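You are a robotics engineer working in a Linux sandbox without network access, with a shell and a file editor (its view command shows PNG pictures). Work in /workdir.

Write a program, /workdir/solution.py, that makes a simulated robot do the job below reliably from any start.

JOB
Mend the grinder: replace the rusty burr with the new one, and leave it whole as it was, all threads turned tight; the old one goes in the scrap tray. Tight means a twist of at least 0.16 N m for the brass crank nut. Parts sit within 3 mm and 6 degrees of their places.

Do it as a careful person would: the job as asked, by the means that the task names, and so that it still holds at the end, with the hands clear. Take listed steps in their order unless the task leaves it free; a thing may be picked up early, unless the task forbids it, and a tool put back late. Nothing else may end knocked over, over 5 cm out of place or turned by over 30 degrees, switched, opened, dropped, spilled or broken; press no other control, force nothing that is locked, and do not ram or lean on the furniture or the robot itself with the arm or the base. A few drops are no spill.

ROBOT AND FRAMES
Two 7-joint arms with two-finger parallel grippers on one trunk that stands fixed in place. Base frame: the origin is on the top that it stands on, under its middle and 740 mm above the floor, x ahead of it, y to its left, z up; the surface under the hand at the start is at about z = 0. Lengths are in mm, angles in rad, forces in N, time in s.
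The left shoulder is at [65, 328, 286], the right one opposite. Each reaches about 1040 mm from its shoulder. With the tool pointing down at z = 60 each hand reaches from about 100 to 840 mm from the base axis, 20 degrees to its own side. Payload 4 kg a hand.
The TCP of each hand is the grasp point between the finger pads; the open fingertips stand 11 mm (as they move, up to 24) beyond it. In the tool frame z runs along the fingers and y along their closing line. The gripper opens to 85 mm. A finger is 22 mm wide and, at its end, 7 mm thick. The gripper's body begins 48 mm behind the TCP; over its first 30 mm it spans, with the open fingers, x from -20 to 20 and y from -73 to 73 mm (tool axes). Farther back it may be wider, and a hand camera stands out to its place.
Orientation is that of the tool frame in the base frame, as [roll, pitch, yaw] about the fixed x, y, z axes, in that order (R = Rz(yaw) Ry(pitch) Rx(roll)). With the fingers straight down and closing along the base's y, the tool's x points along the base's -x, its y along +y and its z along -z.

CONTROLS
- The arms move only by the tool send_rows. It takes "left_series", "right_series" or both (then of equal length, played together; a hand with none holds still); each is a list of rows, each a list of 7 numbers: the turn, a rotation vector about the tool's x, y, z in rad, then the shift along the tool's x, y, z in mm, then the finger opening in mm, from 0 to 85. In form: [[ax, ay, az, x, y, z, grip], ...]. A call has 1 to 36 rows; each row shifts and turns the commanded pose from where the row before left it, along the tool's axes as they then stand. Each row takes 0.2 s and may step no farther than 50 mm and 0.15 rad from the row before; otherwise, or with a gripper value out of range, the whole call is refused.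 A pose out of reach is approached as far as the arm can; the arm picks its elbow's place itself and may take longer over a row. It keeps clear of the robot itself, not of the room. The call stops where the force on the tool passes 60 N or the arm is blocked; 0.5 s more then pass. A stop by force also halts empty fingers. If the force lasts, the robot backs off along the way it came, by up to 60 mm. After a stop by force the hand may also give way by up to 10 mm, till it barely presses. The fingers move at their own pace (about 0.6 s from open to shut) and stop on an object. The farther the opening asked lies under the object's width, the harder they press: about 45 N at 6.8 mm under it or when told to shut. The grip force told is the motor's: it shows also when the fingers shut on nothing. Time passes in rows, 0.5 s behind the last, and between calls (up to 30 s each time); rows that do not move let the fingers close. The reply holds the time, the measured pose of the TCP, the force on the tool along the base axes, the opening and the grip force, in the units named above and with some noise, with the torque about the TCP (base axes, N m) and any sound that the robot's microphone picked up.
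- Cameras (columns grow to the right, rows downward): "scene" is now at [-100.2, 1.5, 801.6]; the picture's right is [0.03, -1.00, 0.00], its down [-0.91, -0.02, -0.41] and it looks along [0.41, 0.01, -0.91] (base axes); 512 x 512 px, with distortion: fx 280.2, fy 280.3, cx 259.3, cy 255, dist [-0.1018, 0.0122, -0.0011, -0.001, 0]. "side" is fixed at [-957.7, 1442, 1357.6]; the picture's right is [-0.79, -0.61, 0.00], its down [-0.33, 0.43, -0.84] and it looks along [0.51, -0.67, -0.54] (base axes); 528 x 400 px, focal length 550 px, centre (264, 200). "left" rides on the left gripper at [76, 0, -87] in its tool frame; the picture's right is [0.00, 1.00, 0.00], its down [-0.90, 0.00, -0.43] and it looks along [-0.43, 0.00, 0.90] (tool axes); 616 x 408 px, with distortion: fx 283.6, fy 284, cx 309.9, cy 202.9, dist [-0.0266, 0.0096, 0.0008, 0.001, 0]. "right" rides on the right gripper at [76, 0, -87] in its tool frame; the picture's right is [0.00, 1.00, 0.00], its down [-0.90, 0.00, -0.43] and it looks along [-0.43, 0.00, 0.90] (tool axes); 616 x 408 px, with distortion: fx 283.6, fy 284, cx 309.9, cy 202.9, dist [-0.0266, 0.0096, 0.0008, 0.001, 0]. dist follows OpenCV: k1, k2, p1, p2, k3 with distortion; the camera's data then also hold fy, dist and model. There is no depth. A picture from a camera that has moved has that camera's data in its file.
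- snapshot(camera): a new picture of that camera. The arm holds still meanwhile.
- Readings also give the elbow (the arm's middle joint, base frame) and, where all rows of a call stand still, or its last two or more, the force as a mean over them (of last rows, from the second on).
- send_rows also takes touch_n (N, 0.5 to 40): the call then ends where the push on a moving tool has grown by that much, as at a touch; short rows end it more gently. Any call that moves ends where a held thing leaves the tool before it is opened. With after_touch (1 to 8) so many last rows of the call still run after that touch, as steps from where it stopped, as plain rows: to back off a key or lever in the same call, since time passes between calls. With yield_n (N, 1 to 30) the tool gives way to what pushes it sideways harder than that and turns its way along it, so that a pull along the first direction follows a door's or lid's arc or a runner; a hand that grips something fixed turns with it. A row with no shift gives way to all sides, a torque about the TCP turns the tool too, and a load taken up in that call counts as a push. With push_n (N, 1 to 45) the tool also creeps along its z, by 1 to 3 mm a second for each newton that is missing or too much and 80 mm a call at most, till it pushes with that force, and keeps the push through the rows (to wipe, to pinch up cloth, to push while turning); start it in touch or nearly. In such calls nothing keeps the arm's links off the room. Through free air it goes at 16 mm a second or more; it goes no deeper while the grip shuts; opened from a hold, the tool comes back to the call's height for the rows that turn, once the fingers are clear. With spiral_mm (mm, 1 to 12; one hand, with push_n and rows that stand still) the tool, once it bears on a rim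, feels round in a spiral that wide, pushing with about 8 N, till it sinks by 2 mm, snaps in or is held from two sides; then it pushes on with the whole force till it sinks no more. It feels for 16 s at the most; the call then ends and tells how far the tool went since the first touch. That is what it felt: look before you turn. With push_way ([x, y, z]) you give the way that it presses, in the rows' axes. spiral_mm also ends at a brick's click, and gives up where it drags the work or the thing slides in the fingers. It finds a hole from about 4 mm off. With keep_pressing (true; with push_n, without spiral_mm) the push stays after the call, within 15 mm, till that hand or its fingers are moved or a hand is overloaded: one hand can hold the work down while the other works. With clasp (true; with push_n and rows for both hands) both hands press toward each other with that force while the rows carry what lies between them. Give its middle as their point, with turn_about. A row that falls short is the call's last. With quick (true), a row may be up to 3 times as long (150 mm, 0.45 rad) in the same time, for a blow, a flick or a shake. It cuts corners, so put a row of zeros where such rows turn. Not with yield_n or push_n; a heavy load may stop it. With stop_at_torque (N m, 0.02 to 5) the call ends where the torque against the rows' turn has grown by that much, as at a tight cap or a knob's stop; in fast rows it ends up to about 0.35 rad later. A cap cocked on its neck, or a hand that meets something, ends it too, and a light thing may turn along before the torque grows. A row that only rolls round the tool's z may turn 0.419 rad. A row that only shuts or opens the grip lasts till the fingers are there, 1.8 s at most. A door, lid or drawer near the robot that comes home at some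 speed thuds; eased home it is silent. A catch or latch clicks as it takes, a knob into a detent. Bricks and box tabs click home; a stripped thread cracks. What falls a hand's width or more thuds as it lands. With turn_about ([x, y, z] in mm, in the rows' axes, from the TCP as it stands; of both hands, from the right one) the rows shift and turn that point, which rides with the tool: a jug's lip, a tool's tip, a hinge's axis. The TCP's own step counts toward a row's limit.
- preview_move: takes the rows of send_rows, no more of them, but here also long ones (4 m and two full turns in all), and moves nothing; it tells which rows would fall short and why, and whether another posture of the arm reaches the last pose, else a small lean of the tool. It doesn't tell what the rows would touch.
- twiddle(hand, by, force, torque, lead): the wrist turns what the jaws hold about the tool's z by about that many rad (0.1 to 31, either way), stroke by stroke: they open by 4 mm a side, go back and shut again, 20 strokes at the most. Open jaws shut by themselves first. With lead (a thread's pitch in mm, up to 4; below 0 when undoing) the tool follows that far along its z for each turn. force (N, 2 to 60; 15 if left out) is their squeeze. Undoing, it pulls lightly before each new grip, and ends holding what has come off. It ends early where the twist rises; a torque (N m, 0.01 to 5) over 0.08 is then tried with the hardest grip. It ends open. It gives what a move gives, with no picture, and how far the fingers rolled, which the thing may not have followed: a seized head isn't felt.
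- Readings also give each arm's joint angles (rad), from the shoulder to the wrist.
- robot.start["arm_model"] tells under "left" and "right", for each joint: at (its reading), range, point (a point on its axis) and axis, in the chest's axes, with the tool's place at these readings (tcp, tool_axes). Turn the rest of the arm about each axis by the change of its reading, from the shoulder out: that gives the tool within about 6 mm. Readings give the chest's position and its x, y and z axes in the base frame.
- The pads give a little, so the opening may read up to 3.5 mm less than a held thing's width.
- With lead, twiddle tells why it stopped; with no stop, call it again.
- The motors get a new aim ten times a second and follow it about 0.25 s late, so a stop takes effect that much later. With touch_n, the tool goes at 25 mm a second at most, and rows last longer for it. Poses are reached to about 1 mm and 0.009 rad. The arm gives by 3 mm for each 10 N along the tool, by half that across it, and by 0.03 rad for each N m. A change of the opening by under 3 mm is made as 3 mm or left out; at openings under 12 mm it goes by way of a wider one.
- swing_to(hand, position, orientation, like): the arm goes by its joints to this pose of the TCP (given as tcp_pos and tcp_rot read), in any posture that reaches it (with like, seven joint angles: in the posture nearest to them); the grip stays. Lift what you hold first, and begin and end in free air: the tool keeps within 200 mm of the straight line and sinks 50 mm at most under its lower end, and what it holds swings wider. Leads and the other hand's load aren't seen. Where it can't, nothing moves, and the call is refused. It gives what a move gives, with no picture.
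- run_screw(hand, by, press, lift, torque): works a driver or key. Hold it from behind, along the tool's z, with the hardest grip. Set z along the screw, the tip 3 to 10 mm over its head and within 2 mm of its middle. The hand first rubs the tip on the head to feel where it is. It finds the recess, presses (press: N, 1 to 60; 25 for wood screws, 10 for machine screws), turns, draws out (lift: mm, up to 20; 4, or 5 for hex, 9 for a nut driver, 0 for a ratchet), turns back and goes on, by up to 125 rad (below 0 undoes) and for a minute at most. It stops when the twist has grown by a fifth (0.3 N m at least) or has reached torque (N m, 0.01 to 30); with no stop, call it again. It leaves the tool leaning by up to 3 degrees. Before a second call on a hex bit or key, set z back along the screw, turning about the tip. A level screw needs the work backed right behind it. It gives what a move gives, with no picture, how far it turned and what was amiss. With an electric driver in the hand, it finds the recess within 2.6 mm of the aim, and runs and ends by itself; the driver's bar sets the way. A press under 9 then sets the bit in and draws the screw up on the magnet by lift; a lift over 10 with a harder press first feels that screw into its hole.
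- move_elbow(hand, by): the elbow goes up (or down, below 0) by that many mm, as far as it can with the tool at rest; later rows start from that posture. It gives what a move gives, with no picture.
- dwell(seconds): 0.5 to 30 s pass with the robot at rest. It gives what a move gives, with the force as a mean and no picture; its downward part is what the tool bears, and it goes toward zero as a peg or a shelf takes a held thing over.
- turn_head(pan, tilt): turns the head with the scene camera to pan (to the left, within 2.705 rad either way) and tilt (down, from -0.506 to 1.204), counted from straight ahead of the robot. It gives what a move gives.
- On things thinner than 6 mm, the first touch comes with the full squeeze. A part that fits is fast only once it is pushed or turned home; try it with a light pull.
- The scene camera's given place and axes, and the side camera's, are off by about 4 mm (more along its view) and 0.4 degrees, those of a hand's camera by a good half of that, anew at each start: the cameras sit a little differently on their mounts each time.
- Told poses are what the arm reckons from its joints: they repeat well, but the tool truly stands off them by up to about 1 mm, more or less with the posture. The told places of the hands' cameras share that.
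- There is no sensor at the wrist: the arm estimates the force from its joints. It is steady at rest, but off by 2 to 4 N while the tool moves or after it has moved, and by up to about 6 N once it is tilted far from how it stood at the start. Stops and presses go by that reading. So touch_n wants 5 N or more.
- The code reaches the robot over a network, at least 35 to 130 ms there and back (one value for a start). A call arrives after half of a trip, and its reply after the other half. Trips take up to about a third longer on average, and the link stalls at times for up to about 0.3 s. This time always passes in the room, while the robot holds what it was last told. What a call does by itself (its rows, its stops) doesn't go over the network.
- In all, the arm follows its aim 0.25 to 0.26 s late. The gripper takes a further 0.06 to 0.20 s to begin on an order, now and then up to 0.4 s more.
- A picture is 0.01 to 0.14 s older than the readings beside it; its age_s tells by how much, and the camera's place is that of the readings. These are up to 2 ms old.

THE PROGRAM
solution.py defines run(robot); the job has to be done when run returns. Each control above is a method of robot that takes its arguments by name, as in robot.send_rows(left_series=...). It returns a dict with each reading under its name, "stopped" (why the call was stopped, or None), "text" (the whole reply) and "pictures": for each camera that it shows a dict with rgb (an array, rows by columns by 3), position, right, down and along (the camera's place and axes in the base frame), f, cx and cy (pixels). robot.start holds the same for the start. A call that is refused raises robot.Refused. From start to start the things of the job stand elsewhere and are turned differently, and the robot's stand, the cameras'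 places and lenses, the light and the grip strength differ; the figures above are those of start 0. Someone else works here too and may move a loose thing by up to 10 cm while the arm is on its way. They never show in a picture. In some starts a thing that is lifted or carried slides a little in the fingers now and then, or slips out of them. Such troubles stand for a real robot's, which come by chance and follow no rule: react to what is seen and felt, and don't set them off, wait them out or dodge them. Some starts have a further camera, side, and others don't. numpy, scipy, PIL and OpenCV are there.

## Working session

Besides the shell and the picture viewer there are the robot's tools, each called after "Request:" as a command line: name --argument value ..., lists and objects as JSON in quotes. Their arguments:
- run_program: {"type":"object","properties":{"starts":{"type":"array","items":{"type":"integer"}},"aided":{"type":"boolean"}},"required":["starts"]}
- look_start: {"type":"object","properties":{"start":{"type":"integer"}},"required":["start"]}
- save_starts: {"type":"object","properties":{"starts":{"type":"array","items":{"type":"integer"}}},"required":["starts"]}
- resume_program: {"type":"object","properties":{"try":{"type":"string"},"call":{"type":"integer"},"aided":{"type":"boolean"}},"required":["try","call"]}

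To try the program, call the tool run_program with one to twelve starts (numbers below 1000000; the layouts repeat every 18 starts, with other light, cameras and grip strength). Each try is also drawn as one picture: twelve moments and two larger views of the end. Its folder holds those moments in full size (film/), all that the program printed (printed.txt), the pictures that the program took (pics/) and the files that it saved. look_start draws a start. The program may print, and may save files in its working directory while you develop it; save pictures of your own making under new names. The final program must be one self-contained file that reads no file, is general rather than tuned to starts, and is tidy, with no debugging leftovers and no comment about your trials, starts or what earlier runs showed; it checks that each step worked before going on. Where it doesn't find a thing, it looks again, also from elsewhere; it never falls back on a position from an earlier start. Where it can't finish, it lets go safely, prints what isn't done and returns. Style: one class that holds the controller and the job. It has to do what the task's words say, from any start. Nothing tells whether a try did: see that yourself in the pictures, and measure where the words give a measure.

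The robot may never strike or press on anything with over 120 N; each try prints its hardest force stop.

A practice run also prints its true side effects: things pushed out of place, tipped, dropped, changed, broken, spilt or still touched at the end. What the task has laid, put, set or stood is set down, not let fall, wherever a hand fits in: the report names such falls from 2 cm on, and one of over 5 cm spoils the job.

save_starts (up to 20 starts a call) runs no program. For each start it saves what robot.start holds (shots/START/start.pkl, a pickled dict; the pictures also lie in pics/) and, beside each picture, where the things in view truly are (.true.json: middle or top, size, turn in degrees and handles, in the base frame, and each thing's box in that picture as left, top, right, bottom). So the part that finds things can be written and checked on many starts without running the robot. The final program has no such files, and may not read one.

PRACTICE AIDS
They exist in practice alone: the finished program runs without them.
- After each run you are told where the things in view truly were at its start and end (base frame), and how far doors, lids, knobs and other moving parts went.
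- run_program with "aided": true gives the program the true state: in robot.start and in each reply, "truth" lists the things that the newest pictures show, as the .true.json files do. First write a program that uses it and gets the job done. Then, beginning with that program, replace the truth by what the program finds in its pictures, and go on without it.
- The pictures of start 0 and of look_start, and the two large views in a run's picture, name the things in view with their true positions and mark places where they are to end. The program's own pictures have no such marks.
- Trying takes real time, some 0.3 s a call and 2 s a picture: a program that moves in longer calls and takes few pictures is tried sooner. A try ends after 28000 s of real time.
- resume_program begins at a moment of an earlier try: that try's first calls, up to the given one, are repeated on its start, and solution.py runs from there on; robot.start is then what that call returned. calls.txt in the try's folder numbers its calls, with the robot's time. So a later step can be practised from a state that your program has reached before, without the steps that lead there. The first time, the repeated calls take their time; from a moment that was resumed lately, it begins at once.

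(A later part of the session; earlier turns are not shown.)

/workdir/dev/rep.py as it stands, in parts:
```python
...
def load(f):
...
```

```bash
cd /workdir && cat src/vision.py
```

```text
    # ------------------------------------------------------------------ pictures

    def develop(self, picture, tool=None, opening=None):
        """A picture with its camera, its gradients and how much each pixel looks like each material."""
        rgb = picture['rgb'].astype(np.float32)
        soft = cv2.GaussianBlur(rgb, (0, 0), 0.8)
        camera = self.pose(picture['position'])
        camera[:3, :3] = np.column_stack([picture['right'], picture['down'], picture['along']])
        view = SimpleNamespace(
            told=camera, camera=camera if tool is None else camera @ self.mount, tool=tool,
            focal=np.array([picture['f'], picture.get('fy', picture['f'])]),
            middle=np.array([picture['cx'], picture['cy']]) - 0.5, lens=picture.get('dist', np.zeros(5)),
            slopes=[cv2.Sobel(soft, cv2.CV_32F, *order) / 8 for order in ((1, 0), (0, 1))],
            clear=np.ones(rgb.shape[:2], np.float32))
        if tool is not None:
            for finger in self.fingers(opening):
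                self.paint(view, view.clear, self.apply(tool, finger), 0)
            view.clear = cv2.erode(view.clear, np.ones((7, 7)))
        level = np.log(soft + 8)
        tone = np.dstack([level[..., 1], level[..., 0] - level[..., 1], level[..., 2] - level[..., 1]])
        if self.wood is None:
            ahead = self.grid(np.arange(150, 650, 10), np.arange(-250, 250, 10), [0])
            self.wood = np.median(self.pick(tone, self.project(view, ahead)), 0)
        wood, pixels = self.wood, tone[::3, ::3].reshape(-1, 3)
        for width in (0.13, 0.09, 0.06):
            alike = pixels[(np.abs(pixels - wood) < [0.7, width, 1.3 * width]).all(1)]
            wood = np.median(alike, 0) if len(alike) > 300 else wood
        view.maps = self.materials(*np.moveaxis(tone - wood, -1, 0))
        return view

    def materials(self, light, red, blue):
        """Likeness to each material, from brightness and colour relative to the table's wood."""
        ramp = self.ramp
        grey = ramp(blue - red, 0.12, 0.22) * ramp(red, 0.06, 0)
        maps = {
            'wood': ramp(np.abs(red), 0.1, 0.06) * ramp(np.abs(blue), 0.15, 0.1) * ramp(light, -0.8, -0.6),
            'dark': ramp(light, -0.45, -0.7) * ramp(red, 0.25, 0.1),
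            'steel': grey * ramp(light, -0.75, -0.5),
            'brass': ramp(blue, -0.09, -0.18) * ramp(red, 0.3, 0.2) * ramp(light, -0.9, -0.6),
            'copper': ramp(red, 0.12, 0.22) * ramp(blue, 0.14, 0.06),
            'rust': ramp(red, 0.15, 0.28) * ramp(blue, 0.06, -0.02),
            'red': ramp(red, 0.25, 0.42) * ramp(blue, -0.08, 0),
            'paper': grey * ramp(blue, 0.1, 0.15) * ramp(light, -0.4, -0.2),
        }
        return {**maps, **{'no ' + name: 1 - image for name, image in maps.items()}}

    def fingers(self, opening):
        """Both fingers with their links, as solids in the tool frame."""
        gap, tip = opening / 2, self.fingertip(opening)
        finger = np.vstack([self.grid([-11, 11], [gap, gap + 8], [tip]), self.grid([-11, 11], [gap], [tip - 38]),
                            self.grid([-14, 14], [gap + 22], [tip - 30])])
        links = np.vstack([self.grid([-20, 20], [gap + 3, gap + 28], [tip - 45]), self.grid([-20, 20], [12, 73], [-62])])
        return [solid * [1, side, 1] for solid in (finger, links) for side in (1, -1)]

    @staticmethod
    def fingertip(opening):
        """How far the fingertips stand beyond the TCP."""
        return np.sqrt(57.15 ** 2 - (opening / 2 - 5.9) ** 2) - 33.15

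    @staticmethod
    def project(view, points):
        local = (points - view.camera[:3, 3]) @ view.camera[:3, :3]
        depth = np.maximum(local[..., 2], 1.0)
        x, y = np.clip(local[..., 0] / depth, -4, 4), np.clip(local[..., 1] / depth, -4, 4)
        k1, k2, p1, p2, k3 = view.lens
        r2 = x * x + y * y
        gain = 1 + r2 * (k1 + r2 * (k2 + r2 * k3))
        bent = np.stack([x * gain + 2 * p1 * x * y + p2 * (r2 + 2 * x * x),
                         y * gain + 2 * p2 * x * y + p1 * (r2 + 2 * y * y)], -1)
        return bent * view.focal + view.middle

    @staticmethod
    def pick(image, pixels):
        """The image's values at the nearest pixels, zero outside it."""
        column, row = np.moveaxis(np.rint(pixels).astype(int), -1, 0)
        inside = (column >= 0) & (column < image.shape[1]) & (row >= 0) & (row < image.shape[0])
        values = image[row * inside, column * inside]
        values[~inside] = 0
        return values

    def paint(self, view, image, solid, value):
        pixels = np.clip(self.project(view, solid), -2000, 2000)
        cv2.fillConvexPoly(image, cv2.convexHull(np.rint(pixels).astype(np.int32)), value)

    def mask(self, view, names, moved=np.eye(4)):
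        """Where the view is hidden neither by the fingers nor by these things."""
        clear = np.ones_like(view.clear)
        for name in names:
            for solid in self.shapes[name].bulk:
                self.paint(view, clear, self.apply(moved @ self.at[name], solid), 0)
        return view.clear * cv2.erode(clear, np.ones((5, 5)))

    def likeness(self, view, name, places, yaw, clear, first=None):
        """How well the colours fit a thing that stands at each of the places, from 0 to 1."""
        shape, turn = self.shapes[name], self.pose(turn=yaw * UP)
        probes = shape.probes + [(material, points + self.SEAT[part] * UP) for part in ('hopper', 'nut')
                                 if name == 'body' and part in self.fitted for material, points in self.shapes[part].probes]
        groups = [(view.maps[material], places[:, None] + self.apply(turn, points)) for material, points in probes]
        if shape.halo:
            height, radius = shape.halo
            middles = places + height * UP
            ray = middles - view.camera[:3, 3]
            ray /= norm(ray, axis=1, keepdims=True)
            across = np.cross(ray, view.camera[:3, 0])
            across /= norm(across, axis=1, keepdims=True)
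            around = self.ring(radius, 0, count=16)[:, :2] @ np.stack([across, np.cross(ray, across)], 1)
            groups.append((view.maps['no ' + shape.probes[0][0]], middles[:, None] + around))
        score = 1.0
        for image, points in groups[:first]:
            pixels = self.project(view, points)
            seen = self.pick(clear, pixels)
            score = score * (self.pick(image, pixels) * seen).sum(1) / np.maximum(seen.sum(1), 0.7 * seen.shape[1])
        return score

    def spot(self, view, name, places, step, clear):
        """The most likely pose of a thing among the places, by its colours, and how well they fit."""
        places = places[self.likeness(view, name, places, 0.0, clear, first=1) > 0.25]
        if not len(places):
            return np.eye(4), 0.0
        yaws = self.shapes[name].yaws if name != 'body' else np.zeros(1)
        spread = yaws[1] if len(yaws) > 1 else 0.0
        for _ in range(3):
            scores = np.array([self.likeness(view, name, places, yaw, clear) for yaw in yaws])
            turn, place = np.unravel_index(scores.argmax(), scores.shape)
            good = (scores[turn] >= 0.98 * scores.max()) & (norm(places - places[place], axis=1) < 4 * step)
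            best, yaw = places[good].mean(0), yaws[turn]
            step, spread = step / 2, spread / 2
            places = best + self.grid(np.arange(-4, 5), np.arange(-4, 5), [0]) * step
            yaws = np.unique(yaw + spread * np.arange(-2, 3))
        return self.pose(best, yaw * UP), scores.max()

    def outline(self, view, name, pose, clear):
        """Points on a thing's visible edges, in its own frame, and the edges' normals in the picture."""
        shape = self.shapes[name]
        hulls = []
        for solid in shape.solids:
            pixels = self.project(view, self.apply(pose, solid)).astype(np.float32)
            order = cv2.convexHull(pixels, returnPoints=False)[:, 0]
            hulls.append((solid[order], pixels[order]))
        from_above = (view.camera[:3, 3] - pose[:3, 3]) @ pose[:3, 2] > 0
        loops = [corners for corners, _ in hulls] + shape.lines * int(from_above)
        points, normals = [], []
        for index, corners in enumerate(loops):
            corners = np.vstack([corners, corners[:1]])
            pixels = self.project(view, self.apply(pose, corners))
            run = np.r_[0, np.cumsum(norm(np.diff(pixels, axis=0), axis=1))]
            marks = np.linspace(0, run[-1], int(np.clip(run[-1] / 4, 16, 60)), endpoint=False) + 0.3
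            before, here, after = (np.column_stack([np.interp(marks + shift, run, axis) for axis in corners.T])
                                   for shift in (-0.3, 0, 0.3))
            pixels = self.project(view, self.apply(pose, here))
            along = self.project(view, self.apply(pose, after)) - self.project(view, self.apply(pose, before))
            keep = self.pick(clear, pixels) > 0
            for other, (_, hull) in enumerate(hulls):
                if index < len(hulls) and other != index:
                    keep &= [cv2.pointPolygonTest(hull, tuple(pixel), True) < -1.5 for pixel in pixels]
            points.append(here[keep])
            normals.append((along[:, ::-1] * [1, -1] / (norm(along, axis=1, keepdims=True) + 1e-9))[keep])
        return np.vstack(points), np.vstack(normals)

    @staticmethod
    def contrast(view, pixels, normals):
        """The strength of edges with these normals at these pixels (points by trials by 2)."""
        gx, gy = (cv2.remap(slope, pixels.astype(np.float32), None, cv2.INTER_CUBIC) for slope in view.slopes)
        nx, ny = normals[:, 0, None, None], normals[:, 1, None, None]
        across, along = norm(gx * nx + gy * ny, axis=-1), norm(gx * ny - gy * nx, axis=-1)
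        return np.maximum(across - 0.5 * along, 0)

    def shift_onto_edges(self, view, name, poses, reach, clear, plane=np.eye(3)[:2]):
        """The pose, among these shifted by up to reach in a plane, whose outline best lies on edges."""
        steps = np.linspace(-reach, reach, 2 * int(min(reach / 0.7, 14)) + 1)
        shifts = self.grid(steps, steps) @ plane
        best = (0.0, poses[0])
        for pose in poses:
            points, normals = self.outline(view, name, pose, clear)
            if len(points) >= 12:
                strength = self.contrast(view, self.project(view, self.apply(pose, points)[:, None] + shifts), normals)
                support = (strength / (strength + 8)).mean(0)
                if support.max() > best[0]:
                    best = (support.max(), self.pose(shifts[support.argmax()]) @ pose)
        return best[1]

    def edges(self, view, name, pose, width, clear):
        """The edges found within width pixels of a thing's outline: points, normals, pixels, weights."""
        points, normals = self.outline(view, name, pose, clear)
        if not len(points):
            return points, normals, normals, np.zeros(0)
        offsets = np.arange(-width, width + 0.01, 0.25)
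        pixels = self.project(view, self.apply(pose, points))
        strength = self.contrast(view, pixels[:, None] + normals[:, None] * offsets[:, None], normals)
        peaks = strength * (strength >= np.roll(strength, 1, 1)) * (strength >= np.roll(strength, -1, 1))
        peaks[:, [0, -1]] = 0
        best = (peaks * np.exp(-(offsets / width) ** 2)).argmax(1)
        peak = peaks[np.arange(len(points)), best]
        return points, normals, pixels + normals * offsets[best, None], self.ramp(peak, 2, 8)

    def fit(self, sightings, spread, arrange):
        """Fit parameters, with priors of this spread, so that outlines lie on the pictures' edges.

        sightings lists (view, name, mask); arrange(x) gives the pose for each of them.
        Returns the parameters and, for each sighting, the share of its outline that lies on an edge.
        """
        spread = np.array(spread, float)
        x = np.zeros(len(spread))

        def misses(x):
            return [((self.project(view, self.apply(pose, points)) - pixels) * normals).sum(1)
                    for (view, _, _), pose, (points, normals, pixels, _) in zip(sightings, arrange(x * spread), found)]

        for width, scale in ((4, 1.2), (3, 0.7), (2, 0.45), (2, 0.35)):
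            found = [self.edges(view, name, pose, width, clear) for (view, name, clear), pose in zip(sightings, arrange(x * spread))]
            weights = np.concatenate([each[3] for each in found])
            for _ in range(3):
                trust = np.sqrt(weights / (1 + (np.concatenate(misses(x)) / scale) ** 2))
                x = least_squares(lambda x: np.r_[np.concatenate(misses(x)) * trust, x], x, max_nfev=3).x
        shares = [(each[3] * (np.abs(miss) < 0.9)).sum() / max(len(miss), 24) for miss, each in zip(misses(x), found)]
        return x * spread, shares

    def refine(self, view, name, pose, spread, clear):
        """A thing's pose from its edges; spread bounds its shifts and turns along and about its own axes."""
        x, shares = self.fit([(view, name, clear)], spread, lambda x: [pose @ self.pose(x[:3], x[3:])])
        return pose @ self.pose(x[:3], x[3:]), shares[0]
```

```bash
cd /workdir && cat src/find.py; cat dev/log.py dev/res.py build.sh dev/lg.sh; tail -n +60 runs/024_start1/printed.txt | cut -c1-220; tail -n 90 solution.py
```

```text
    # ------------------------------------------------------------------ finding things

    def look(self):
        picture = self.call('snapshot', camera=self.hand)['pictures'][self.hand]
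        return self.develop(picture, self.tool(), self.reading('gripper_width'))

    def places(self, step):
        """Places all over the table."""
        low, high = self.table.min((0, 1)), self.table.max((0, 1))
        places = self.grid(np.arange(low[0], high[0], step), np.arange(low[1], high[1], step), [0])
        return places[self.pick(self.inland, self.cell(places)) > 10]

    @staticmethod
    def cell(places):
        """The column and row of places in the maps of the table."""
        return (places[..., 1::-1] + [900, 0]) / 10

    def map_table(self, view):
        """The table's outline, and maps of the distance from it and from anything that isn't bare wood."""
        cells = self.grid(np.arange(0, 1400, 10), np.arange(-900, 900, 10), [0])
        wood = (self.pick(view.maps['wood'], self.project(view, cells)) > 0.5).reshape(140, 180).astype(np.uint8)
        wood = cv2.morphologyEx(cv2.medianBlur(wood, 3), cv2.MORPH_OPEN, np.ones((5, 5)))
        count, labels, stats, _ = cv2.connectedComponentsWithStats(wood)
        if count < 2:
            raise self.Failed('no table is in sight')
        wood = labels == 1 + stats[1:, cv2.CC_STAT_AREA].argmax()
        self.table = cv2.convexHull(cells[wood.ravel(), :2].astype(np.float32))
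        inside = cv2.fillConvexPoly(np.zeros(wood.shape, np.uint8), np.rint(self.cell(self.table[:, 0])).astype(np.int32), 1)
        self.bare, self.inland = (10 * cv2.distanceTransform(np.pad(image.astype(np.uint8), 1), cv2.DIST_L2, 5)[1:-1, 1:-1]
                                  for image in (wood, inside))

    def survey(self, names, pan=0.0, tilt=1.0):
        """Look for these things with the head's camera. Returns those that it found."""
        self.call('turn_head', pan=pan, tilt=tilt)
        view = self.develop(self.call('snapshot', camera='scene')['pictures']['scene'])
        if self.table is None:
            self.map_table(view)
        found = []
        for name in names:
            step, least = {'leaflet': (20, 0.3), 'body': (10, 0.25), 'tray': (14, 0.35)}.get(name, (6, 0.4))
            clear = self.mask(view, [other for other in ('leaflet', 'body') if other in self.at and other != name != 'leaflet'])
            pose, score = self.spot(view, name, self.places(step), step, clear)
            if score > least:
                if name == 'leaflet':
                    poses = [pose @ self.pose((x, 0, 0), yaw * UP) for x in (-50, 0, 50) for yaw in (-0.04, 0, 0.04)]
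                    pose = self.shift_onto_edges(view, name, poses, 30, clear)
                self.record(name, pose)
                found.append(name)
        return found

    def seat(self, name):
        """A part's pose on the grinder."""
        return self.at['body'] @ self.pose(self.SEAT[name] * UP, (self.crank_yaw or 0.0) * (name == 'crank') * UP)

    def record(self, name, pose):
        """Note where a thing is; what sits on the grinder goes with it."""
        if name == 'body' and name in self.at:
            quarters = np.round(self.wrap(self.yaw_of(self.at[name]) - self.yaw_of(pose)) / (np.pi / 2))
            pose = pose @ self.pose(turn=quarters * np.pi / 2 * UP)
        self.at[name] = pose
        if name == 'body':
            self.at.update({part: self.seat(part) for part in self.fitted})

    def hiders(self, name):
        """The things that may stand in front of this one."""
        held = [self.held] if self.held else []
        if name == 'body':
            return held
        if name in self.fitted:
            return held + self.fitted[self.fitted.index(name) + 1:]
        return [other for other in self.at if other not in (name, 'tray', 'idle hand') and (other, name) != ('old burr', 'tray')]

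    def lock(self, view, name, poses, reach, clear, height=0.5):
        """Fit a standing thing's outline, starting near these poses."""
        if name == 'body':
            for rough in (True, False):
                pose = self.shift_onto_edges(view, name, poses, reach, clear) if rough else pose
                pose, share = self.refine(view, name, pose, [3, 3, height, 1e-4, 1e-4, 0.04], clear)
                clear = clear * self.mask(view, self.fitted, pose @ inv(self.at['body']))
            return pose, share
        pose = self.shift_onto_edges(view, name, poses, reach, clear)
        return self.refine(view, name, pose, [3, 3, height, 1e-4, 1e-4, 0.05 if len(self.shapes[name].yaws) > 1 else 1e-4], clear)

    def locate(self, view, name, reach=140.0):
        """Find the grinder, or a thing on the table, within reach of where it was. Returns whether it was seen."""
        clear = self.mask(view, self.hiders(name))
        height = 0.6 if self.crank_yaw is not None else 3.0
        step = 7 if name in ('body', 'tray', 'hopper') else 4
        places = self.places(step)
        if name in self.at:
            pose, share = self.lock(view, name, [self.at[name]], 4, clear, height)
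            if share > 0.8 or share > 0.55 and self.likeness(view, name, pose[None, :3, 3], self.yaw_of(pose), clear)[0] > 0.1:
                self.record(name, pose)
                return True
            places = places[norm(places[:, :2] - self.at[name][:2, 3], axis=1) < reach]
        pose, score = self.spot(view, name, places, step, clear)
        if score < 0.08:
            return False
        turns = {'body': self.shapes['body'].yaws, 'tray': np.arange(-4, 5) * 0.05, 'crank': np.arange(-3, 4) * 0.04}.get(name, [0])
        pose, share = self.lock(view, name, [pose @ self.pose(turn=turn * UP) for turn in turns], 12 if step > 4 else 7, clear, height)
        if share > 0.5:
            self.record(name, pose)
        return share > 0.5

    def overlook(self, place, height=270.0):
        """Look down on a place from this height, the hand leaning where it has to."""
        holds = [self.pose(height * UP, (0, lean, 0)) @ DOWN for lean in (0.0, 0.35, 0.675)]
        tools = np.array([self.best_yaw(place * [1, 1, 0], hold, 0) @ hold for hold in holds])
        self.travel(tools[(self.unease(tools) + [0, 0.5, 1]).argmin()])
        return self.look()

    def glance(self, name, place):
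        """Look for a thing from above a place, if the arm gets there."""
        try:
            return self.locate(self.overlook(place), name, np.inf)
        except self.Setback:
            if self.readings['stopped'] or self.lost:
                raise
            return False

    def search(self, name):
        """Look for a thing from above its last place, then from the head, then all over the table."""
        if name in self.at and self.glance(name, self.at[name][:3, 3]):
            return
        if not self.held:
            self.travel(self.chain(self.hand, self.REST)[1])
            if self.survey([name]) and self.glance(name, self.at[name][:3, 3]):
                return
        places = self.places(170)
        places = places[(np.abs(norm(places[:, :2] - self.shoulder[:2], axis=1) - 510) < 300)
                        & (self.distance(places + 300 * UP) > 90) & (self.pick(self.inland, self.cell(places)) > 60)]
        while len(places):
            nearest = norm(places[:, :2] - self.aim[:2, 3], axis=1).argmin()
            if self.glance(name, places[nearest]):
                return
            places = np.delete(places, nearest, 0)
        raise self.Failed(f'the {name} is nowhere to be seen')

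    def find(self, name):
        """See a thing from where the hand is, or else search for it. Returns whether it was where expected."""
        before = self.at.get(name)
        if before is None or not self.locate(self.look(), name):
            self.search(name)
            return False
        turn, shift = self.between(before, self.at[name])
        return norm(shift) < 15 and (norm(turn) < 0.2 or len(self.shapes[name].yaws) == 1)

    def calibrate(self):
        """Find how the hand's camera sits on its mount, from views of the grinder as the hand rolls above it."""
        self.search('body')
        view = self.overlook(self.at['body'][:3, 3])
        views, seen = [], []
        yaw = self.split(self.aim)[0] - self.posture(self.aim[None])[1][0]
        for roll in (None, -1.9, 0.0, 1.9):
            if roll is not None:
                self.travel(self.pose(self.at['body'][:3, 3] + 235 * UP, (yaw + roll) * UP) @ DOWN)
                view = self.look()
            before = self.at['body']
            if not self.locate(view, 'body') or norm(self.at['body'][:2, 3] - before[:2, 3]) > 14:
                raise self.Setback('the grinder is not where it was')
            body = self.at['body']
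            sightings = [(view, 'body', self.mask(view, self.fitted)), (view, 'nut', view.clear)]
            x, _ = self.fit(sightings, [3, 3, 3, 0.006, 0.006, 0.03], lambda x: [
                body @ self.pose(x[:3], x[3:]) @ self.pose(z * UP) for z in (0, self.SEAT['nut'])])
            views.append(view)
            seen.append(inv(view.camera) @ body @ self.pose(x[:3], x[3:]))
        marks = np.vstack([self.grid([-48, 48], [-48, 48], [72]), [self.SHAFT_TOP * UP] * 3])
        spread = np.array([3, 3, 3, 0.005, 0.005, 0.005, 9, 9, 1, 0.1])
        upright = self.pose(body[:3, 3] * [1, 1, 0], self.yaw_of(body) * UP)

        def unpack(x):
            x = x * spread
            return self.pose(x[:3], x[3:6]), upright @ self.pose(x[6:9], x[9] * UP)

        def misses(x):
            mount, body = unpack(x)
            return np.ravel([self.apply(view.told @ mount @ pose, marks) - self.apply(body, marks) for view, pose in zip(views, seen)])

        x = least_squares(lambda x: np.r_[misses(x) / 0.6, x], np.zeros(10)).x
        if misses(x).std() > 0.9:
            raise self.Setback('the views of the grinder do not agree')
        self.mount, body = unpack(x)
        self.record('body', body)
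        view = views[0]
        view.camera = view.told @ self.mount
        sagging = [self.at['body'] @ self.pose(self.SEAT['crank'] * UP, yaw * UP) @ self.pose(turn=(0, self.SAG, 0))
                   for yaw in np.arange(120) * np.pi / 60]
        clear = self.mask(view, ['nut'])
        crank = self.shift_onto_edges(view, 'crank', sagging, 0.7, clear)
        crank, share = self.refine(view, 'crank', crank, [0.2, 0.2, 0.3, 0.005, 0.02, 0.05], clear)
        if share < 0.35:
            raise self.Setback('the crank is not to be seen on the grinder')
        self.crank_yaw = self.wrap(self.yaw_of(crank) - self.yaw_of(self.at['body']))
        self.record('body', self.at['body'])

    def fit_hold(self, view, pose, spread):
        """The held part's pose from its edges; spread bounds its shifts and turns at the fingertips."""
        tips = view.tool @ self.pose(15 * UP)
        x, shares = self.fit([(view, self.held, view.clear)], spread, lambda x: [tips @ self.pose(x[:3], x[3:]) @ inv(tips) @ pose])
        return tips @ self.pose(x[:3], x[3:]) @ inv(tips) @ pose, shares[0]

    def measure_hold(self, view):
        """See how the part sits in the fingers: as deep as it did, unless it has clearly slid."""
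        name, expected = self.held, view.tool @ self.hold
        across, along = view.tool[:3, 0], view.tool[:3, 2]
        near = self.shift_onto_edges(view, name, [expected], 3.5, view.clear, np.array([across, 0.2 * view.tool[:3, 1]]))
        far = self.shift_onto_edges(view, name, [self.pose(2 * along) @ expected], 6, view.clear, np.array([0.5 * across, along]))
        pose, share = self.fit_hold(view, near, [1.5, 0.7, 0.2, 0.002, 0.01, 0.002])
        slid, better = self.fit_hold(view, far, [1.5, 0.7, 2.0, 0.002, 0.02, 0.002])
        if abs((slid[:3, 3] - expected[:3, 3]) @ along + 0.8) > 2.2 and better > share + 0.1:
            pose, share = slid, better
        if share < 0.4:
            raise self.Setback(f'the {name} does not sit in the fingers as it should')
        self.hold = inv(view.tool) @ pose
        self.at[name] = pose



import pickle, time, traceback
NAMES = {'body': 'spice grinder body', 'tray': 'scrap tray', 'new burr': 'new burr', 'leaflet': 'spice grinder leaflet', 'nut': 'brass crank nut', 'crank': 'grinder crank', 'hopper': 'copper hopper', 'old burr': 'rusty burr'}
MID = {'body': (0, 0, 86), 'tray': (0, 0, 11), 'new burr': (0, 0, 11), 'old burr': (0, 0, 11), 'leaflet': (0, 0, 133), 'nut': (0, 0, 7.5), 'crank': (36, 0, 20), 'hopper': (0, 0, 33)}
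np.set_printoptions(precision=1, suppress=True, linewidth=250)


class Dev(Mender):
    def __init__(s, robot):
        s.f = open('log.txt', 'w', buffering=1); s.n = 0; s.depth = 0; s.truth = {}; s.calls = 0
        super().__init__(robot)
    def say(s, *a): print('%6.1f' % s.readings['time_s'], ' ' * s.depth, *a, file=s.f)
    def off(s, n, pose=None):
        t = s.truth.get(NAMES.get(n)); pose = s.at.get(n) if pose is None else pose
        if not t or pose is None: return ''
        return 'est-true %s tilt %s' % (s.apply(pose, MID[n]) - t['centre'], t['tilt'])
    def call(s, control, **kw):
        r = super().call(control, **kw); s.calls += 1
        for o in r.get('truth') or []:
            if 'centre' in o:
                old = s.truth.get(o['name'])
                if old and norm(np.subtract(old['centre'], o['centre'])) > 1.8 and NAMES.get(s.held) != o['name'] and not (control == 'twiddle' and 'nut' in o['name']): s.say('!! MOVED', o['name'], old['centre'], '->', o['centre'], o['yaw'], o['tilt'])
                s.truth[o['name']] = o
        if s.held and control != 'snapshot' and NAMES[s.held] in s.truth and any(o['name'] == NAMES[s.held] for o in r.get('truth') or []):
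            t = s.truth[NAMES[s.held]]; rel = s.apply(inv(s.tool()), t['centre']); old = getattr(s, 'rel', None)
            if old and old[0] == s.held and norm(rel - old[1]) > 2.3: s.say('!! SLID', s.held, old[1], '->', rel, 'true', t['centre'], t['yaw'], t['tilt'])
            s.rel = (s.held, rel)
        elif not s.held: s.rel = None
        extra = [l for l in r['text'].split('\n') if not l.startswith(('left_', 'right_', 'chest', 'head', 'time', 'taken', 'right joints', 'left joints', 'truth')) and l.strip()]
        if s.hand and control != 'snapshot':
            k = {a: (len(b) if 'series' in a else b) for a, b in kw.items() if a not in ('hand', 'position', 'orientation', 'like')}
            s.say('#%d' % s.calls, control[:7], *k.values(), s.reading('tcp_pos'), 'w', s.reading('gripper_width'), 'F', s.reading('ft_force'), 'q', s.reading('joint angles'), 'ez', int(s.reading('elbow')[2]), s.off(s.held, s.tool() @ s.hold) if s.held else '', '; '.join(extra)[:200])
        elif control == 'snapshot':
            p = list(r['pictures'].values())[0]; s.n += 1
            state = dict(at=dict(s.at), held=s.held, hold=s.hold, fitted=list(s.fitted), mount=s.mount, wood=s.wood, crank_yaw=s.crank_yaw, hand=s.hand, truth=dict(s.truth),
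                         tool=s.tool() if s.hand else None, width=s.reading('gripper_width') if s.hand else None, table=s.table, inland=s.inland, bare=s.bare, shoulder=s.shoulder)
            p = dict(p); p['rgb'] = cv2.imencode('.png', p['rgb'])[1]
            pickle.dump((p, state), open('v_%03d.pkl' % s.n, 'wb')); s.say('#%d' % s.calls, 'PIC', s.n)
        return r
    def refine(s, view, name, pose, spread, clear):
        T, sh = super().refine(view, name, pose, spread, clear); s.say('refine', name, 'share %.2f' % sh, T[:3, 3], 'tilt %.1f' % np.degrees(np.arccos(min(T[2, 2], 1))), s.off(name, T)); return T, sh
    def fit_hold(s, view, pose, spread):
        T, sh = super().fit_hold(view, pose, spread); s.say('fit_hold', 'share %.2f' % sh, (inv(view.tool) @ T)[:3, 3], 'tilt %.1f' % np.degrees(np.arccos(min(T[2, 2], 1))), s.off(s.held, T)); return T, sh
    def reachable(s, path):
        ok = super().reachable(path)
        if not ok: s.say('! unreachable', path[0][:3, 3], path[-1][:3, 3])
        return ok
    def spot(s, view, name, *a):
        T, sc = super().spot(view, name, *a); s.say('spot', name, 'score %.2f' % sc, T[:3, 3], s.off(name, T)); return T, sc


def wrap_method(name):
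    inner = getattr(Mender, name)
    def method(s, *a, **k):
        s.say('>', name, *[x for x in a if isinstance(x, (str, float, int))]); s.depth += 1
        try:
            r = inner(s, *a, **k)
            if isinstance(r, (bool, float, np.bool_, str, list)): s.say('=', r)
            if name == 'calibrate': s.say('mount', s.mount[:3, 3], Rotation.from_matrix(s.mount[:3, :3]).as_rotvec() * 1000, 'crank', np.degrees(s.crank_yaw), s.off('body'), s.off('crank'))
            return r
        except (Mender.Setback, Mender.Failed) as e:
            if not hasattr(e, 'told'): e.told = 1; s.say('!! RAISED', type(e).__name__, e)
            raise
        finally: s.depth -= 1
    setattr(Dev, name, method)


for _n in DEV_METHODS: wrap_method(_n)


def run(robot):
    m = Dev(robot); m.run()
    for o in m.truth.values(): m.say('END', o['name'], o['centre'], o['yaw'], o['tilt'])


def restore(robot, folder, n):
    import glob
    m = Dev(robot)
    st = pickle.load(open('/workdir/runs/%s/v_%03d.pkl' % (folder, n), 'rb'))[1]
    for k, v in st.items():
        if k not in ('tool', 'width'): setattr(m, k, v)
    if 'arm_model' not in robot.start:
        robot.start['arm_model'] = pickle.load(open('/workdir/shots/%d/start.pkl' % (int(folder.split('start')[1]) % 18), 'rb'))['arm_model']
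    m.aim = m.tool(); m.opening = float(m.reading('gripper_width')) if not m.held else m.GRIPS[m.held].shut
    return m


def tr(m, *names):
    return ' | '.join('%s %s y%s t%s' % (n, m.truth[NAMES[n]]['centre'], m.truth[NAMES[n]]['yaw'], m.truth[NAMES[n]]['tilt']) for n in names)
#!/bin/bash
cd /workdir
cat src/head.py src/geom.py src/models.py src/vision.py src/motion.py src/find.py src/job.py > solution.py
if [ "$1" = dev ]; then
python3 - >> solution.py <<'PY'
import re
s=open('/workdir/src/find.py').read()+open('/workdir/src/job.py').read()
skip='look places cell map_table seat record hiders lock grasp_pose clear_height upright run persist twiddle free_place fit_hold'.split()
print('\n\nDEV_METHODS =',[n for n in re.findall(r'\n    def (\w+)\(self',s) if n not in skip]+['travel'])
PY
cat dev/log.py >> solution.py; [ -n "$2" ] && cat "$2" >> solution.py
else cat src/tail.py >> solution.py; fi
python3 -c "import solution"
#!/bin/bash
# usage: lg.sh run_start from to
awk -v a=${2:-0} -v b=${3:-99999} '$1>=a && $1<=b' /workdir/runs/$1/log.txt | grep -v -e '> travel' -e '= True' | sed -e 's/  */ /g' -e 's/\[ /[/g' -e 's/ \]/]/g' -e 's/send_ro //' | cut -c1-${4:-210}
        T, sh = super().fit_hold(view, pose, spread); s.say('fit_hold', 'share %.2f' % sh, (inv(view.tool) @ T)[:3, 3], 'tilt %.1f' % np.degrees(np.arccos(min(T[2, 2], 1))), s.off(s.held, T)); return T, sh
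    def reachable(s, path):
        ok = super().reachable(path)
        if not ok: s.say('! unreachable', path[0][:3, 3], path[-1][:3, 3])
        return ok
    def spot(s, view, name, *a):
        T, sc = super().spot(view, name, *a); s.say('spot', name, 'score %.2f' % sc, T[:3, 3], s.off(name, T)); return T, sc


def wrap_method(name):
    inner = getattr(Mender, name)
    def method(s, *a, **k):
        s.say('>', name, *[x for x in a if isinstance(x, (str, float, int))]); s.depth += 1
        try:
            r = inner(s, *a, **k)
            if isinstance(r, (bool, float, np.bool_, str, list)): s.say('=', r)
            if name == 'calibrate': s.say('mount', s.mount[:3, 3], Rotation.from_matrix(s.mount[:3, :3]).as_rotvec() * 1000, 'crank', np.degrees(s.crank_yaw), s.off('body'), s.off('crank'))
            return r
        except (Mender.Setback, Mender.Failed) as e:
            if not hasattr(e, 'told'): e.told = 1; s.say('!! RAISED', type(e).__name__, e)
            raise
        finally: s.depth -= 1
    setattr(Dev, name, method)


for _n in DEV_METHODS: wrap_method(_n)


def run(robot):
    m = Dev(robot); m.run()
    for o in m.truth.values(): m.say('END', o['name'], o['centre'], o['yaw'], o['tilt'])


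def restore(robot, folder, n):
    import glob
    m = Dev(robot)
    st = pickle.load(open('/workdir/runs/%s/v_%03d.pkl' % (folder, n), 'rb'))[1]
    for k, v in st.items():
        if k not in ('tool', 'width'): setattr(m, k, v)
    if 'arm_model' not in robot.start:
        robot.start['arm_model'] = pickle.load(open('/workdir/shots/%d/start.pkl' % (int(folder.split('start')[1]) % 18), 'rb'))['arm_model']
    m.aim = m.tool(); m.opening = float(m.reading('gripper_width')) if not m.held else m.GRIPS[m.held].shut
    return m


def tr(m, *names):
    return ' | '.join('%s %s y%s t%s' % (n, m.truth[NAMES[n]]['centre'], m.truth[NAMES[n]]['yaw'], m.truth[NAMES[n]]['tilt']) for n in names)
def run(robot):
    m = restore(robot, '020_start1', 31)
    def st(tag): print(tag, m.reading('tcp_pos'), 'w', m.reading('gripper_width'), 'F', m.reading('ft_force'), tr(m, 'crank'))
    def see():
        view = m.look(); clear = view.clear
        sag = [m.seat('crank') @ m.pose(turn=yaw * UP) @ m.pose(turn=(0, t, 0)) for yaw in np.arange(-3, 4) * 0.03 for t in (0.02, 0.07, 0.12)]
        c = m.shift_onto_edges(view, 'crank', sag, 0.7, clear)
        c, sh = m.refine(view, 'crank', c, [0.5, 0.5, 0.3, 0.01, 0.05, 0.05], clear)
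        print('   seen', (inv(m.seat('crank')) @ c)[:3, 3], np.degrees(m.between(m.seat('crank'), c)[0]), round(sh, 2))
        return c
    for k, off in enumerate((2.5, 1.0, 0.5, 1.5)):
        m.measure_hold(m.look())
        yaw = m.yaw_of(m.seat('crank'))
        def tool_at(h, o=0.0, t=0.0): return m.pose(m.at['body'][:3, 3] + h * UP, yaw * UP) @ m.pose((o, 0, 0), (0, t, 0)) @ inv(m.hold)
        m.move([tool_at(180, -0.5)], 8.0); m.centre(tool_at(175, -0.5), m.hold[:3, 3])
        m.follow([tool_at(141, -0.5)], 3.0, touch_n=6); st('down')
        if m.at['crank'][2, 3] > 155: st('stuck'); m.move([tool_at(198)]); continue
        m.follow([tool_at(m.at['crank'][2, 3] + 0.5, off)]); st('off %s' % off)
        m.held = None; m.jaws(34); st('   released')
        m.move([m.raised(m.aim, 55)]); c = see()
        if k == 3: break
        g = c @ m.raised(m.grasp_pose('crank'), -1.5)
        m.move([m.raised(g, 20)]); m.follow([g], 3.0, touch_n=7); m.at['crank'] = c; m.close_on('crank'); m.draw_off()
    m.fitted.append('crank'); m.record('body', m.at['body'])
    m.take('nut'); m.slide_on(); m.held = None
    def st(tag): print(tag, m.reading('tcp_pos'), 'w', m.reading('gripper_width'), 'F', m.reading('ft_force'), 'Tz %.2f' % m.reading('torque')[2], 'g', m.reading('grip_force'), 'q7', m.reading('joint angles')[6].round(1), tr(m, 'nut', 'crank', 'body').replace('.0', ''))
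    def rows(r): m.call('send_rows', right_series=r); m.aim = m.tool()
    def stroke(sweep, shut):
        n = int(np.ceil(abs(sweep) / 0.41))
        rows([[0] * 6 + [shut]] + [[0, 0, sweep / n, 0, 0, 0, shut]] * n)
    def back(sweep, z):
        n = int(np.ceil(abs(sweep) / 0.41)); m.opening = 38
        rows([[0] * 6 + [38]] + [[0, 0, -sweep / n, 0, 0, 0, 38]] * n)
        m.move([m.pose((*m.at['body'][:2, 3], z), m.split(m.aim)[0] * UP) @ DOWN])
    st('on'); z = m.aim[2, 3]
    stroke(1.5, 20); st('first')
    for k in range(13):
        back(np.pi, max(z - 0.625 * (k + 0.5), 183)); stroke(np.pi, 27); st('dn')
    back(np.pi / 2, 183); print('twist', m.twist()); st('tight')
    back(np.pi / 2 * -1, 183.5)
    for k in range(13):
        stroke(-np.pi, 20); st('up'); back(-np.pi, 183.5 + 0.625 * k)
    print(m.comes_off()); st('off')
```

```bash
cd /workdir && ls runs; grep -r 'crank off by' runs/*/printed.txt; cat runs/023*/printed.txt | cut -c1-200 | head -60; grep -h -e 'END' runs/020_start1/log.txt runs/022_start0/log.txt; python3 - <<'E'
import pickle,glob
for run in ('020_start1','022_start0'):
    for f in sorted(glob.glob('runs/%s/v_*.pkl'%run)):
        st=pickle.load(open(f,'rb'))[1]; t=st['truth']
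        if 'grinder crank' in t: print(run,f[-7:-4],st['held'],st['fitted'][-1:],*[ (t[k]['centre'],t[k]['yaw'],t[k]['tilt']) for k in ('grinder crank','brass crank nut') if k in t])
E
```

```text
002_start14
003_start1
004_start1
005_start1
006_start0
006_start1
007_start1
008_start1
009_start1
010_start2
011_start2
012_start2
013_start18
013_start19
013_start20
013_start21
013_start22
013_start23
013_start24
013_start25
013_start26
014_start27
014_start28
014_start29
014_start30
014_start31
014_start32
014_start33
014_start34
014_start35
015_start1
016_start1
017_start1
018_start1
019_start0
019_start1
019_start10
019_start15
020_start0
020_start1
020_start10
020_start15
021_start15
022_start0
022_start11
022_start14
022_start15
022_start2
022_start3
022_start4
022_start5
022_start6
022_start7
022_start8
022_start9
023_start1
024_start1
runs/022_start0/printed.txt:crank off by -5.4 tilt 4.7 0.8
off -1.0 pre 0 down [501.1 -96.9 169.7] w 12.8 F [ 3.9  1.1 -0.7] crank [512.0, -94.0, 164.0] y13.0 t1
   released [499.8 -97.  169.9] w 34.0 F [ 1.7  0.8 -1.2] crank [514.0, -93.0, 160.0] y13.0 t9
   seen [-0.   0.2 -0. ] [0.1 7.3 0.4] 0.78
off -2.0 pre 0 down [501.8 -96.7 167.6] w 12.8 F [ 1.   0.  -0.3] crank [512.0, -94.0, 164.0] y13.0 t2
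   released [501.8 -96.8 167.5] w 34.0 F [-0.3 -0.1 -1. ] crank [514.0, -94.0, 161.0] y13.0 t8
   seen [-0.1 -0.2 -0. ] [0.  5.7 0.3] 0.74
off 0 pre 0.07 down [503.9 -96.4 165.4] w 12.8 F [ 0.2  1.4 -1.3] crank [514.0, -94.0, 161.0] y13.0 t6
   released [503.9 -96.3 165.3] w 34.0 F [ 1.2  1.3 -0.7] crank [514.0, -94.0, 161.0] y13.0 t6
   seen [-0.3  0.1  0. ] [ 0.1  4.8 -0. ] 0.77
off -1.0 pre 0.07 down [502.5 -96.6 167.3] w 12.8 F [ 3.5 -0.6 -0.8] crank [513.0, -94.0, 162.0] y13.0 t6
   released [500.6 -96.6 167.2] w 34.0 F [ 0.3  0.1 -0.8] crank [514.0, -93.0, 160.0] y14.0 t9
   seen [-0.1  0.2 -0. ] [0.2 7.2 0.6] 0.77
off 1.0 pre 0 down [502.3 -96.7 166.2] w 12.8 F [-0.2 -0.6  2.2] crank [513.0, -94.0, 163.0] y13.0 t2
   released [502.3 -96.7 166.1] w 34.0 F [ 0.3 -0.3 -1.9] crank [513.0, -94.0, 162.0] y13.0 t4
   seen [0.2 0.2 0. ] [0.1 2.6 0.2] 0.81
off -1.0 pre 0.035 down [501.8 -96.4 168.5] w 12.8 F [ 3.5  1.9 -1. ] crank [512.0, -94.0, 163.0] y14.0 t4
   released [499.9 -97.4 168.9] w 34.0 F [ 0.   0.4 -1.2] crank [514.0, -93.0, 160.0] y14.0 t8
   seen [ 0.3  0.2 -0. ] [-0.1  6.6  0.8] 0.75
 869.6  END spice grinder body [185.0, 87.0, 86.0] -68.0 0
 869.6  END new burr [186.0, 87.0, 86.0] -117.0 0
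 869.6  END copper hopper [185.0, 87.0, 105.0] -69.0 0
 869.6  END grinder crank [196.0, 51.0, 161.0] -73.0 6
 869.6  END brass crank nut [185.0, 87.0, 166.0] -64.0 0
 869.6  END rusty burr [258.0, -137.0, 15.0] 84.0 0
 869.6  END spice grinder leaflet [588.0, -113.0, 133.0] -78.0 0
 869.6  END scrap tray [251.0, -134.0, 11.0] -89.0 0
020_start1 001 None ['nut'] ([513.0, -94.0, 162.0], 13.0, 4) ([476.0, -102.0, 166.0], 13.0, 0)
020_start1 002 None ['nut'] ([513.0, -94.0, 162.0], 13.0, 4) ([476.0, -102.0, 166.0], 13.0, 0)
020_start1 003 None ['nut'] ([513.0, -94.0, 162.0], 13.0, 4) ([476.0, -102.0, 166.0], 13.0, 0)
020_start1 004 None ['nut'] ([513.0, -94.0, 162.0], 13.0, 4) ([476.0, -102.0, 166.0], 13.0, 0)
020_start1 005 None ['nut'] ([513.0, -94.0, 162.0], 13.0, 4) ([476.0, -102.0, 166.0], 13.0, 0)
020_start1 006 None ['nut'] ([513.0, -94.0, 162.0], 13.0, 4) ([476.0, -102.0, 166.0], 13.0, 0)
020_start1 007 None ['nut'] ([513.0, -94.0, 162.0], 13.0, 4) ([476.0, -102.0, 166.0], 13.0, 0)
020_start1 008 nut ['crank'] ([513.0, -94.0, 162.0], 13.0, 4) ([476.0, -102.0, 206.0], 45.0, 1)
020_start1 009 None ['crank'] ([513.0, -94.0, 162.0], 13.0, 4) ([451.0, 87.0, 8.0], -135.0, 0)
020_start1 010 None ['crank'] ([513.0, -94.0, 162.0], 13.0, 4) ([451.0, 87.0, 8.0], -135.0, 0)
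020_start1 011 crank ['hopper'] ([511.0, -94.0, 218.0], 13.0, 0) ([451.0, 87.0, 8.0], -135.0, 0)
020_start1 012 None ['hopper'] ([314.0, 189.0, 20.0], 170.0, 0) ([451.0, 87.0, 8.0], -135.0, 0)
020_start1 013 None ['hopper'] ([314.0, 189.0, 20.0], 170.0, 0) ([451.0, 87.0, 8.0], -135.0, 0)
020_start1 014 hopper ['old burr'] ([314.0, 189.0, 20.0], 170.0, 0) ([451.0, 87.0, 8.0], -135.0, 0)
020_start1 015 None ['old burr'] ([314.0, 189.0, 20.0], 170.0, 0) ([451.0, 87.0, 8.0], -135.0, 0)
020_start1 016 None ['old burr'] ([314.0, 189.0, 20.0], 170.0, 0) ([451.0, 87.0, 8.0], -135.0, 0)
020_start1 017 old burr [] ([314.0, 189.0, 20.0], 170.0, 0) ([451.0, 87.0, 8.0], -135.0, 0)
020_start1 018 old burr [] ([314.0, 189.0, 20.0], 170.0, 0) ([451.0, 87.0, 8.0], -135.0, 0)
020_start1 019 None [] ([314.0, 189.0, 20.0], 170.0, 0) ([451.0, 87.0, 8.0], -135.0, 0)
020_start1 020 new burr [] ([314.0, 189.0, 20.0], 170.0, 0) ([451.0, 87.0, 8.0], -135.0, 0)
020_start1 021 new burr [] ([314.0, 189.0, 20.0], 170.0, 0) ([451.0, 87.0, 8.0], -135.0, 0)
020_start1 022 new burr [] ([314.0, 189.0, 20.0], 170.0, 0) ([451.0, 87.0, 8.0], -135.0, 0)
020_start1 023 None ['new burr'] ([314.0, 189.0, 20.0], 170.0, 0) ([451.0, 87.0, 8.0], -135.0, 0)
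020_start1 024 hopper ['new burr'] ([314.0, 189.0, 20.0], 170.0, 0) ([451.0, 87.0, 8.0], -135.0, 0)
020_start1 025 hopper ['new burr'] ([314.0, 189.0, 20.0], 170.0, 0) ([451.0, 87.0, 8.0], -135.0, 0)
020_start1 026 hopper ['new burr'] ([314.0, 189.0, 20.0], 170.0, 0) ([451.0, 87.0, 8.0], -135.0, 0)
020_start1 027 None ['hopper'] ([347.0, 232.0, 20.0], 135.0, 0) ([451.0, 87.0, 8.0], -135.0, 0)
020_start1 028 None ['hopper'] ([347.0, 232.0, 20.0], 135.0, 0) ([451.0, 87.0, 8.0], -135.0, 0)
020_start1 029 crank ['hopper'] ([347.0, 233.0, 65.0], 135.0, 0) ([451.0, 87.0, 8.0], -135.0, 0)
020_start1 030 crank ['hopper'] ([514.0, -93.0, 215.0], 13.0, 0) ([451.0, 87.0, 8.0], -135.0, 0)
020_start1 031 crank ['hopper'] ([513.0, -93.0, 217.0], 13.0, 0) ([451.0, 87.0, 8.0], -135.0, 0)
020_start1 032 None ['crank'] ([514.0, -94.0, 160.0], 13.0, 8) ([451.0, 87.0, 8.0], -135.0, 0)
020_start1 033 nut ['crank'] ([514.0, -94.0, 160.0], 13.0, 8) ([453.0, 86.0, 52.0], -135.0, 0)
020_start1 034 nut ['crank'] ([514.0, -94.0, 160.0], 13.0, 8) ([478.0, -102.0, 206.0], -165.0, 0)
020_start1 035 nut ['crank'] ([514.0, -94.0, 160.0], 13.0, 8) ([478.0, -101.0, 205.0], -165.0, 0)
022_start0 001 None ['nut'] ([199.0, 49.0, 162.0], -66.0, 4) ([184.0, 84.0, 166.0], -66.0, 0)
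022_start0 002 None ['nut'] ([199.0, 49.0, 162.0], -66.0, 4) ([184.0, 84.0, 166.0], -66.0, 0)
022_start0 003 None ['nut'] ([199.0, 49.0, 162.0], -66.0, 4) ([184.0, 84.0, 166.0], -66.0, 0)
022_start0 004 None ['nut'] ([199.0, 49.0, 162.0], -66.0, 4) ([184.0, 84.0, 166.0], -66.0, 0)
022_start0 005 None ['nut'] ([199.0, 49.0, 162.0], -66.0, 4) ([184.0, 84.0, 166.0], -66.0, 0)
022_start0 006 None ['nut'] ([199.0, 49.0, 162.0], -66.0, 4) ([184.0, 84.0, 166.0], -66.0, 0)
022_start0 007 None ['nut'] ([199.0, 49.0, 162.0], -66.0, 4) ([184.0, 84.0, 166.0], -66.0, 0)
022_start0 008 nut ['crank'] ([199.0, 49.0, 162.0], -66.0, 4) ([184.0, 85.0, 205.0], 101.0, 1)
022_start0 009 None ['crank'] ([199.0, 49.0, 162.0], -66.0, 4) ([376.0, -28.0, 8.0], 4.0, 0)
022_start0 010 None ['crank'] ([199.0, 49.0, 162.0], -66.0, 4) ([376.0, -28.0, 8.0], 4.0, 0)
022_start0 011 crank ['hopper'] ([200.0, 52.0, 218.0], -65.0, 0) ([376.0, -28.0, 8.0], 4.0, 0)
022_start0 012 None ['hopper'] ([512.0, 242.0, 20.0], 170.0, 0) ([376.0, -28.0, 8.0], 4.0, 0)
022_start0 013 None ['hopper'] ([512.0, 242.0, 20.0], 170.0, 0) ([376.0, -28.0, 8.0], 4.0, 0)
022_start0 014 hopper ['old burr'] ([512.0, 242.0, 20.0], 170.0, 0) ([376.0, -28.0, 8.0], 4.0, 0)
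022_start0 015 None ['old burr'] ([512.0, 242.0, 20.0], 170.0, 0) ([376.0, -28.0, 8.0], 4.0, 0)
022_start0 016 None ['old burr'] ([512.0, 242.0, 20.0], 170.0, 0) ([376.0, -28.0, 8.0], 4.0, 0)
022_start0 017 old burr [] ([512.0, 242.0, 20.0], 170.0, 0) ([376.0, -28.0, 8.0], 4.0, 0)
022_start0 018 old burr [] ([512.0, 242.0, 20.0], 170.0, 0) ([376.0, -28.0, 8.0], 4.0, 0)
022_start0 019 old burr [] ([512.0, 242.0, 20.0], 170.0, 0) ([376.0, -28.0, 8.0], 4.0, 0)
022_start0 020 old burr [] ([512.0, 242.0, 20.0], 170.0, 0) ([376.0, -28.0, 8.0], 4.0, 0)
022_start0 021 None [] ([512.0, 242.0, 20.0], 170.0, 0) ([376.0, -28.0, 8.0], 4.0, 0)
022_start0 022 new burr [] ([512.0, 242.0, 20.0], 170.0, 0) ([376.0, -28.0, 8.0], 4.0, 0)
022_start0 023 new burr [] ([512.0, 242.0, 20.0], 170.0, 0) ([376.0, -28.0, 8.0], 4.0, 0)
022_start0 024 new burr [] ([512.0, 242.0, 20.0], 170.0, 0) ([376.0, -28.0, 8.0], 4.0, 0)
022_start0 025 None ['new burr'] ([512.0, 242.0, 20.0], 170.0, 0) ([376.0, -28.0, 8.0], 4.0, 0)
022_start0 026 hopper ['new burr'] ([512.0, 242.0, 20.0], 170.0, 0) ([376.0, -28.0, 8.0], 4.0, 0)
022_start0 027 hopper ['new burr'] ([512.0, 242.0, 20.0], 170.0, 0) ([376.0, -28.0, 8.0], 4.0, 0)
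022_start0 028 hopper ['new burr'] ([512.0, 242.0, 20.0], 170.0, 0) ([376.0, -28.0, 8.0], 4.0, 0)
022_start0 029 None ['hopper'] ([512.0, 242.0, 20.0], 170.0, 0) ([376.0, -28.0, 8.0], 4.0, 0)
022_start0 030 crank ['hopper'] ([512.0, 241.0, 65.0], 171.0, 1) ([376.0, -28.0, 8.0], 4.0, 0)
022_start0 031 crank ['hopper'] ([200.0, 50.0, 221.0], -65.0, 1) ([376.0, -28.0, 8.0], 4.0, 0)
022_start0 032 crank ['hopper'] ([200.0, 49.0, 221.0], -65.0, 1) ([376.0, -28.0, 8.0], 4.0, 0)
022_start0 033 None ['crank'] ([201.0, 50.0, 161.0], -64.0, 8) ([376.0, -28.0, 8.0], 4.0, 0)
022_start0 034 nut ['crank'] ([201.0, 50.0, 161.0], -64.0, 8) ([376.0, -30.0, 52.0], 5.0, 0)
022_start0 035 nut ['crank'] ([201.0, 50.0, 161.0], -64.0, 8) ([185.0, 84.0, 206.0], -45.0, 0)
022_start0 036 nut ['crank'] ([201.0, 50.0, 161.0], -64.0, 8) ([185.0, 84.0, 206.0], -45.0, 0)
022_start0 037 nut ['crank'] ([201.0, 50.0, 161.0], -64.0, 8) ([185.0, 83.0, 188.0], -45.0, 0)
022_start0 038 None ['nut'] ([196.0, 51.0, 161.0], -73.0, 6) ([185.0, 87.0, 166.0], -64.0, 0)
```

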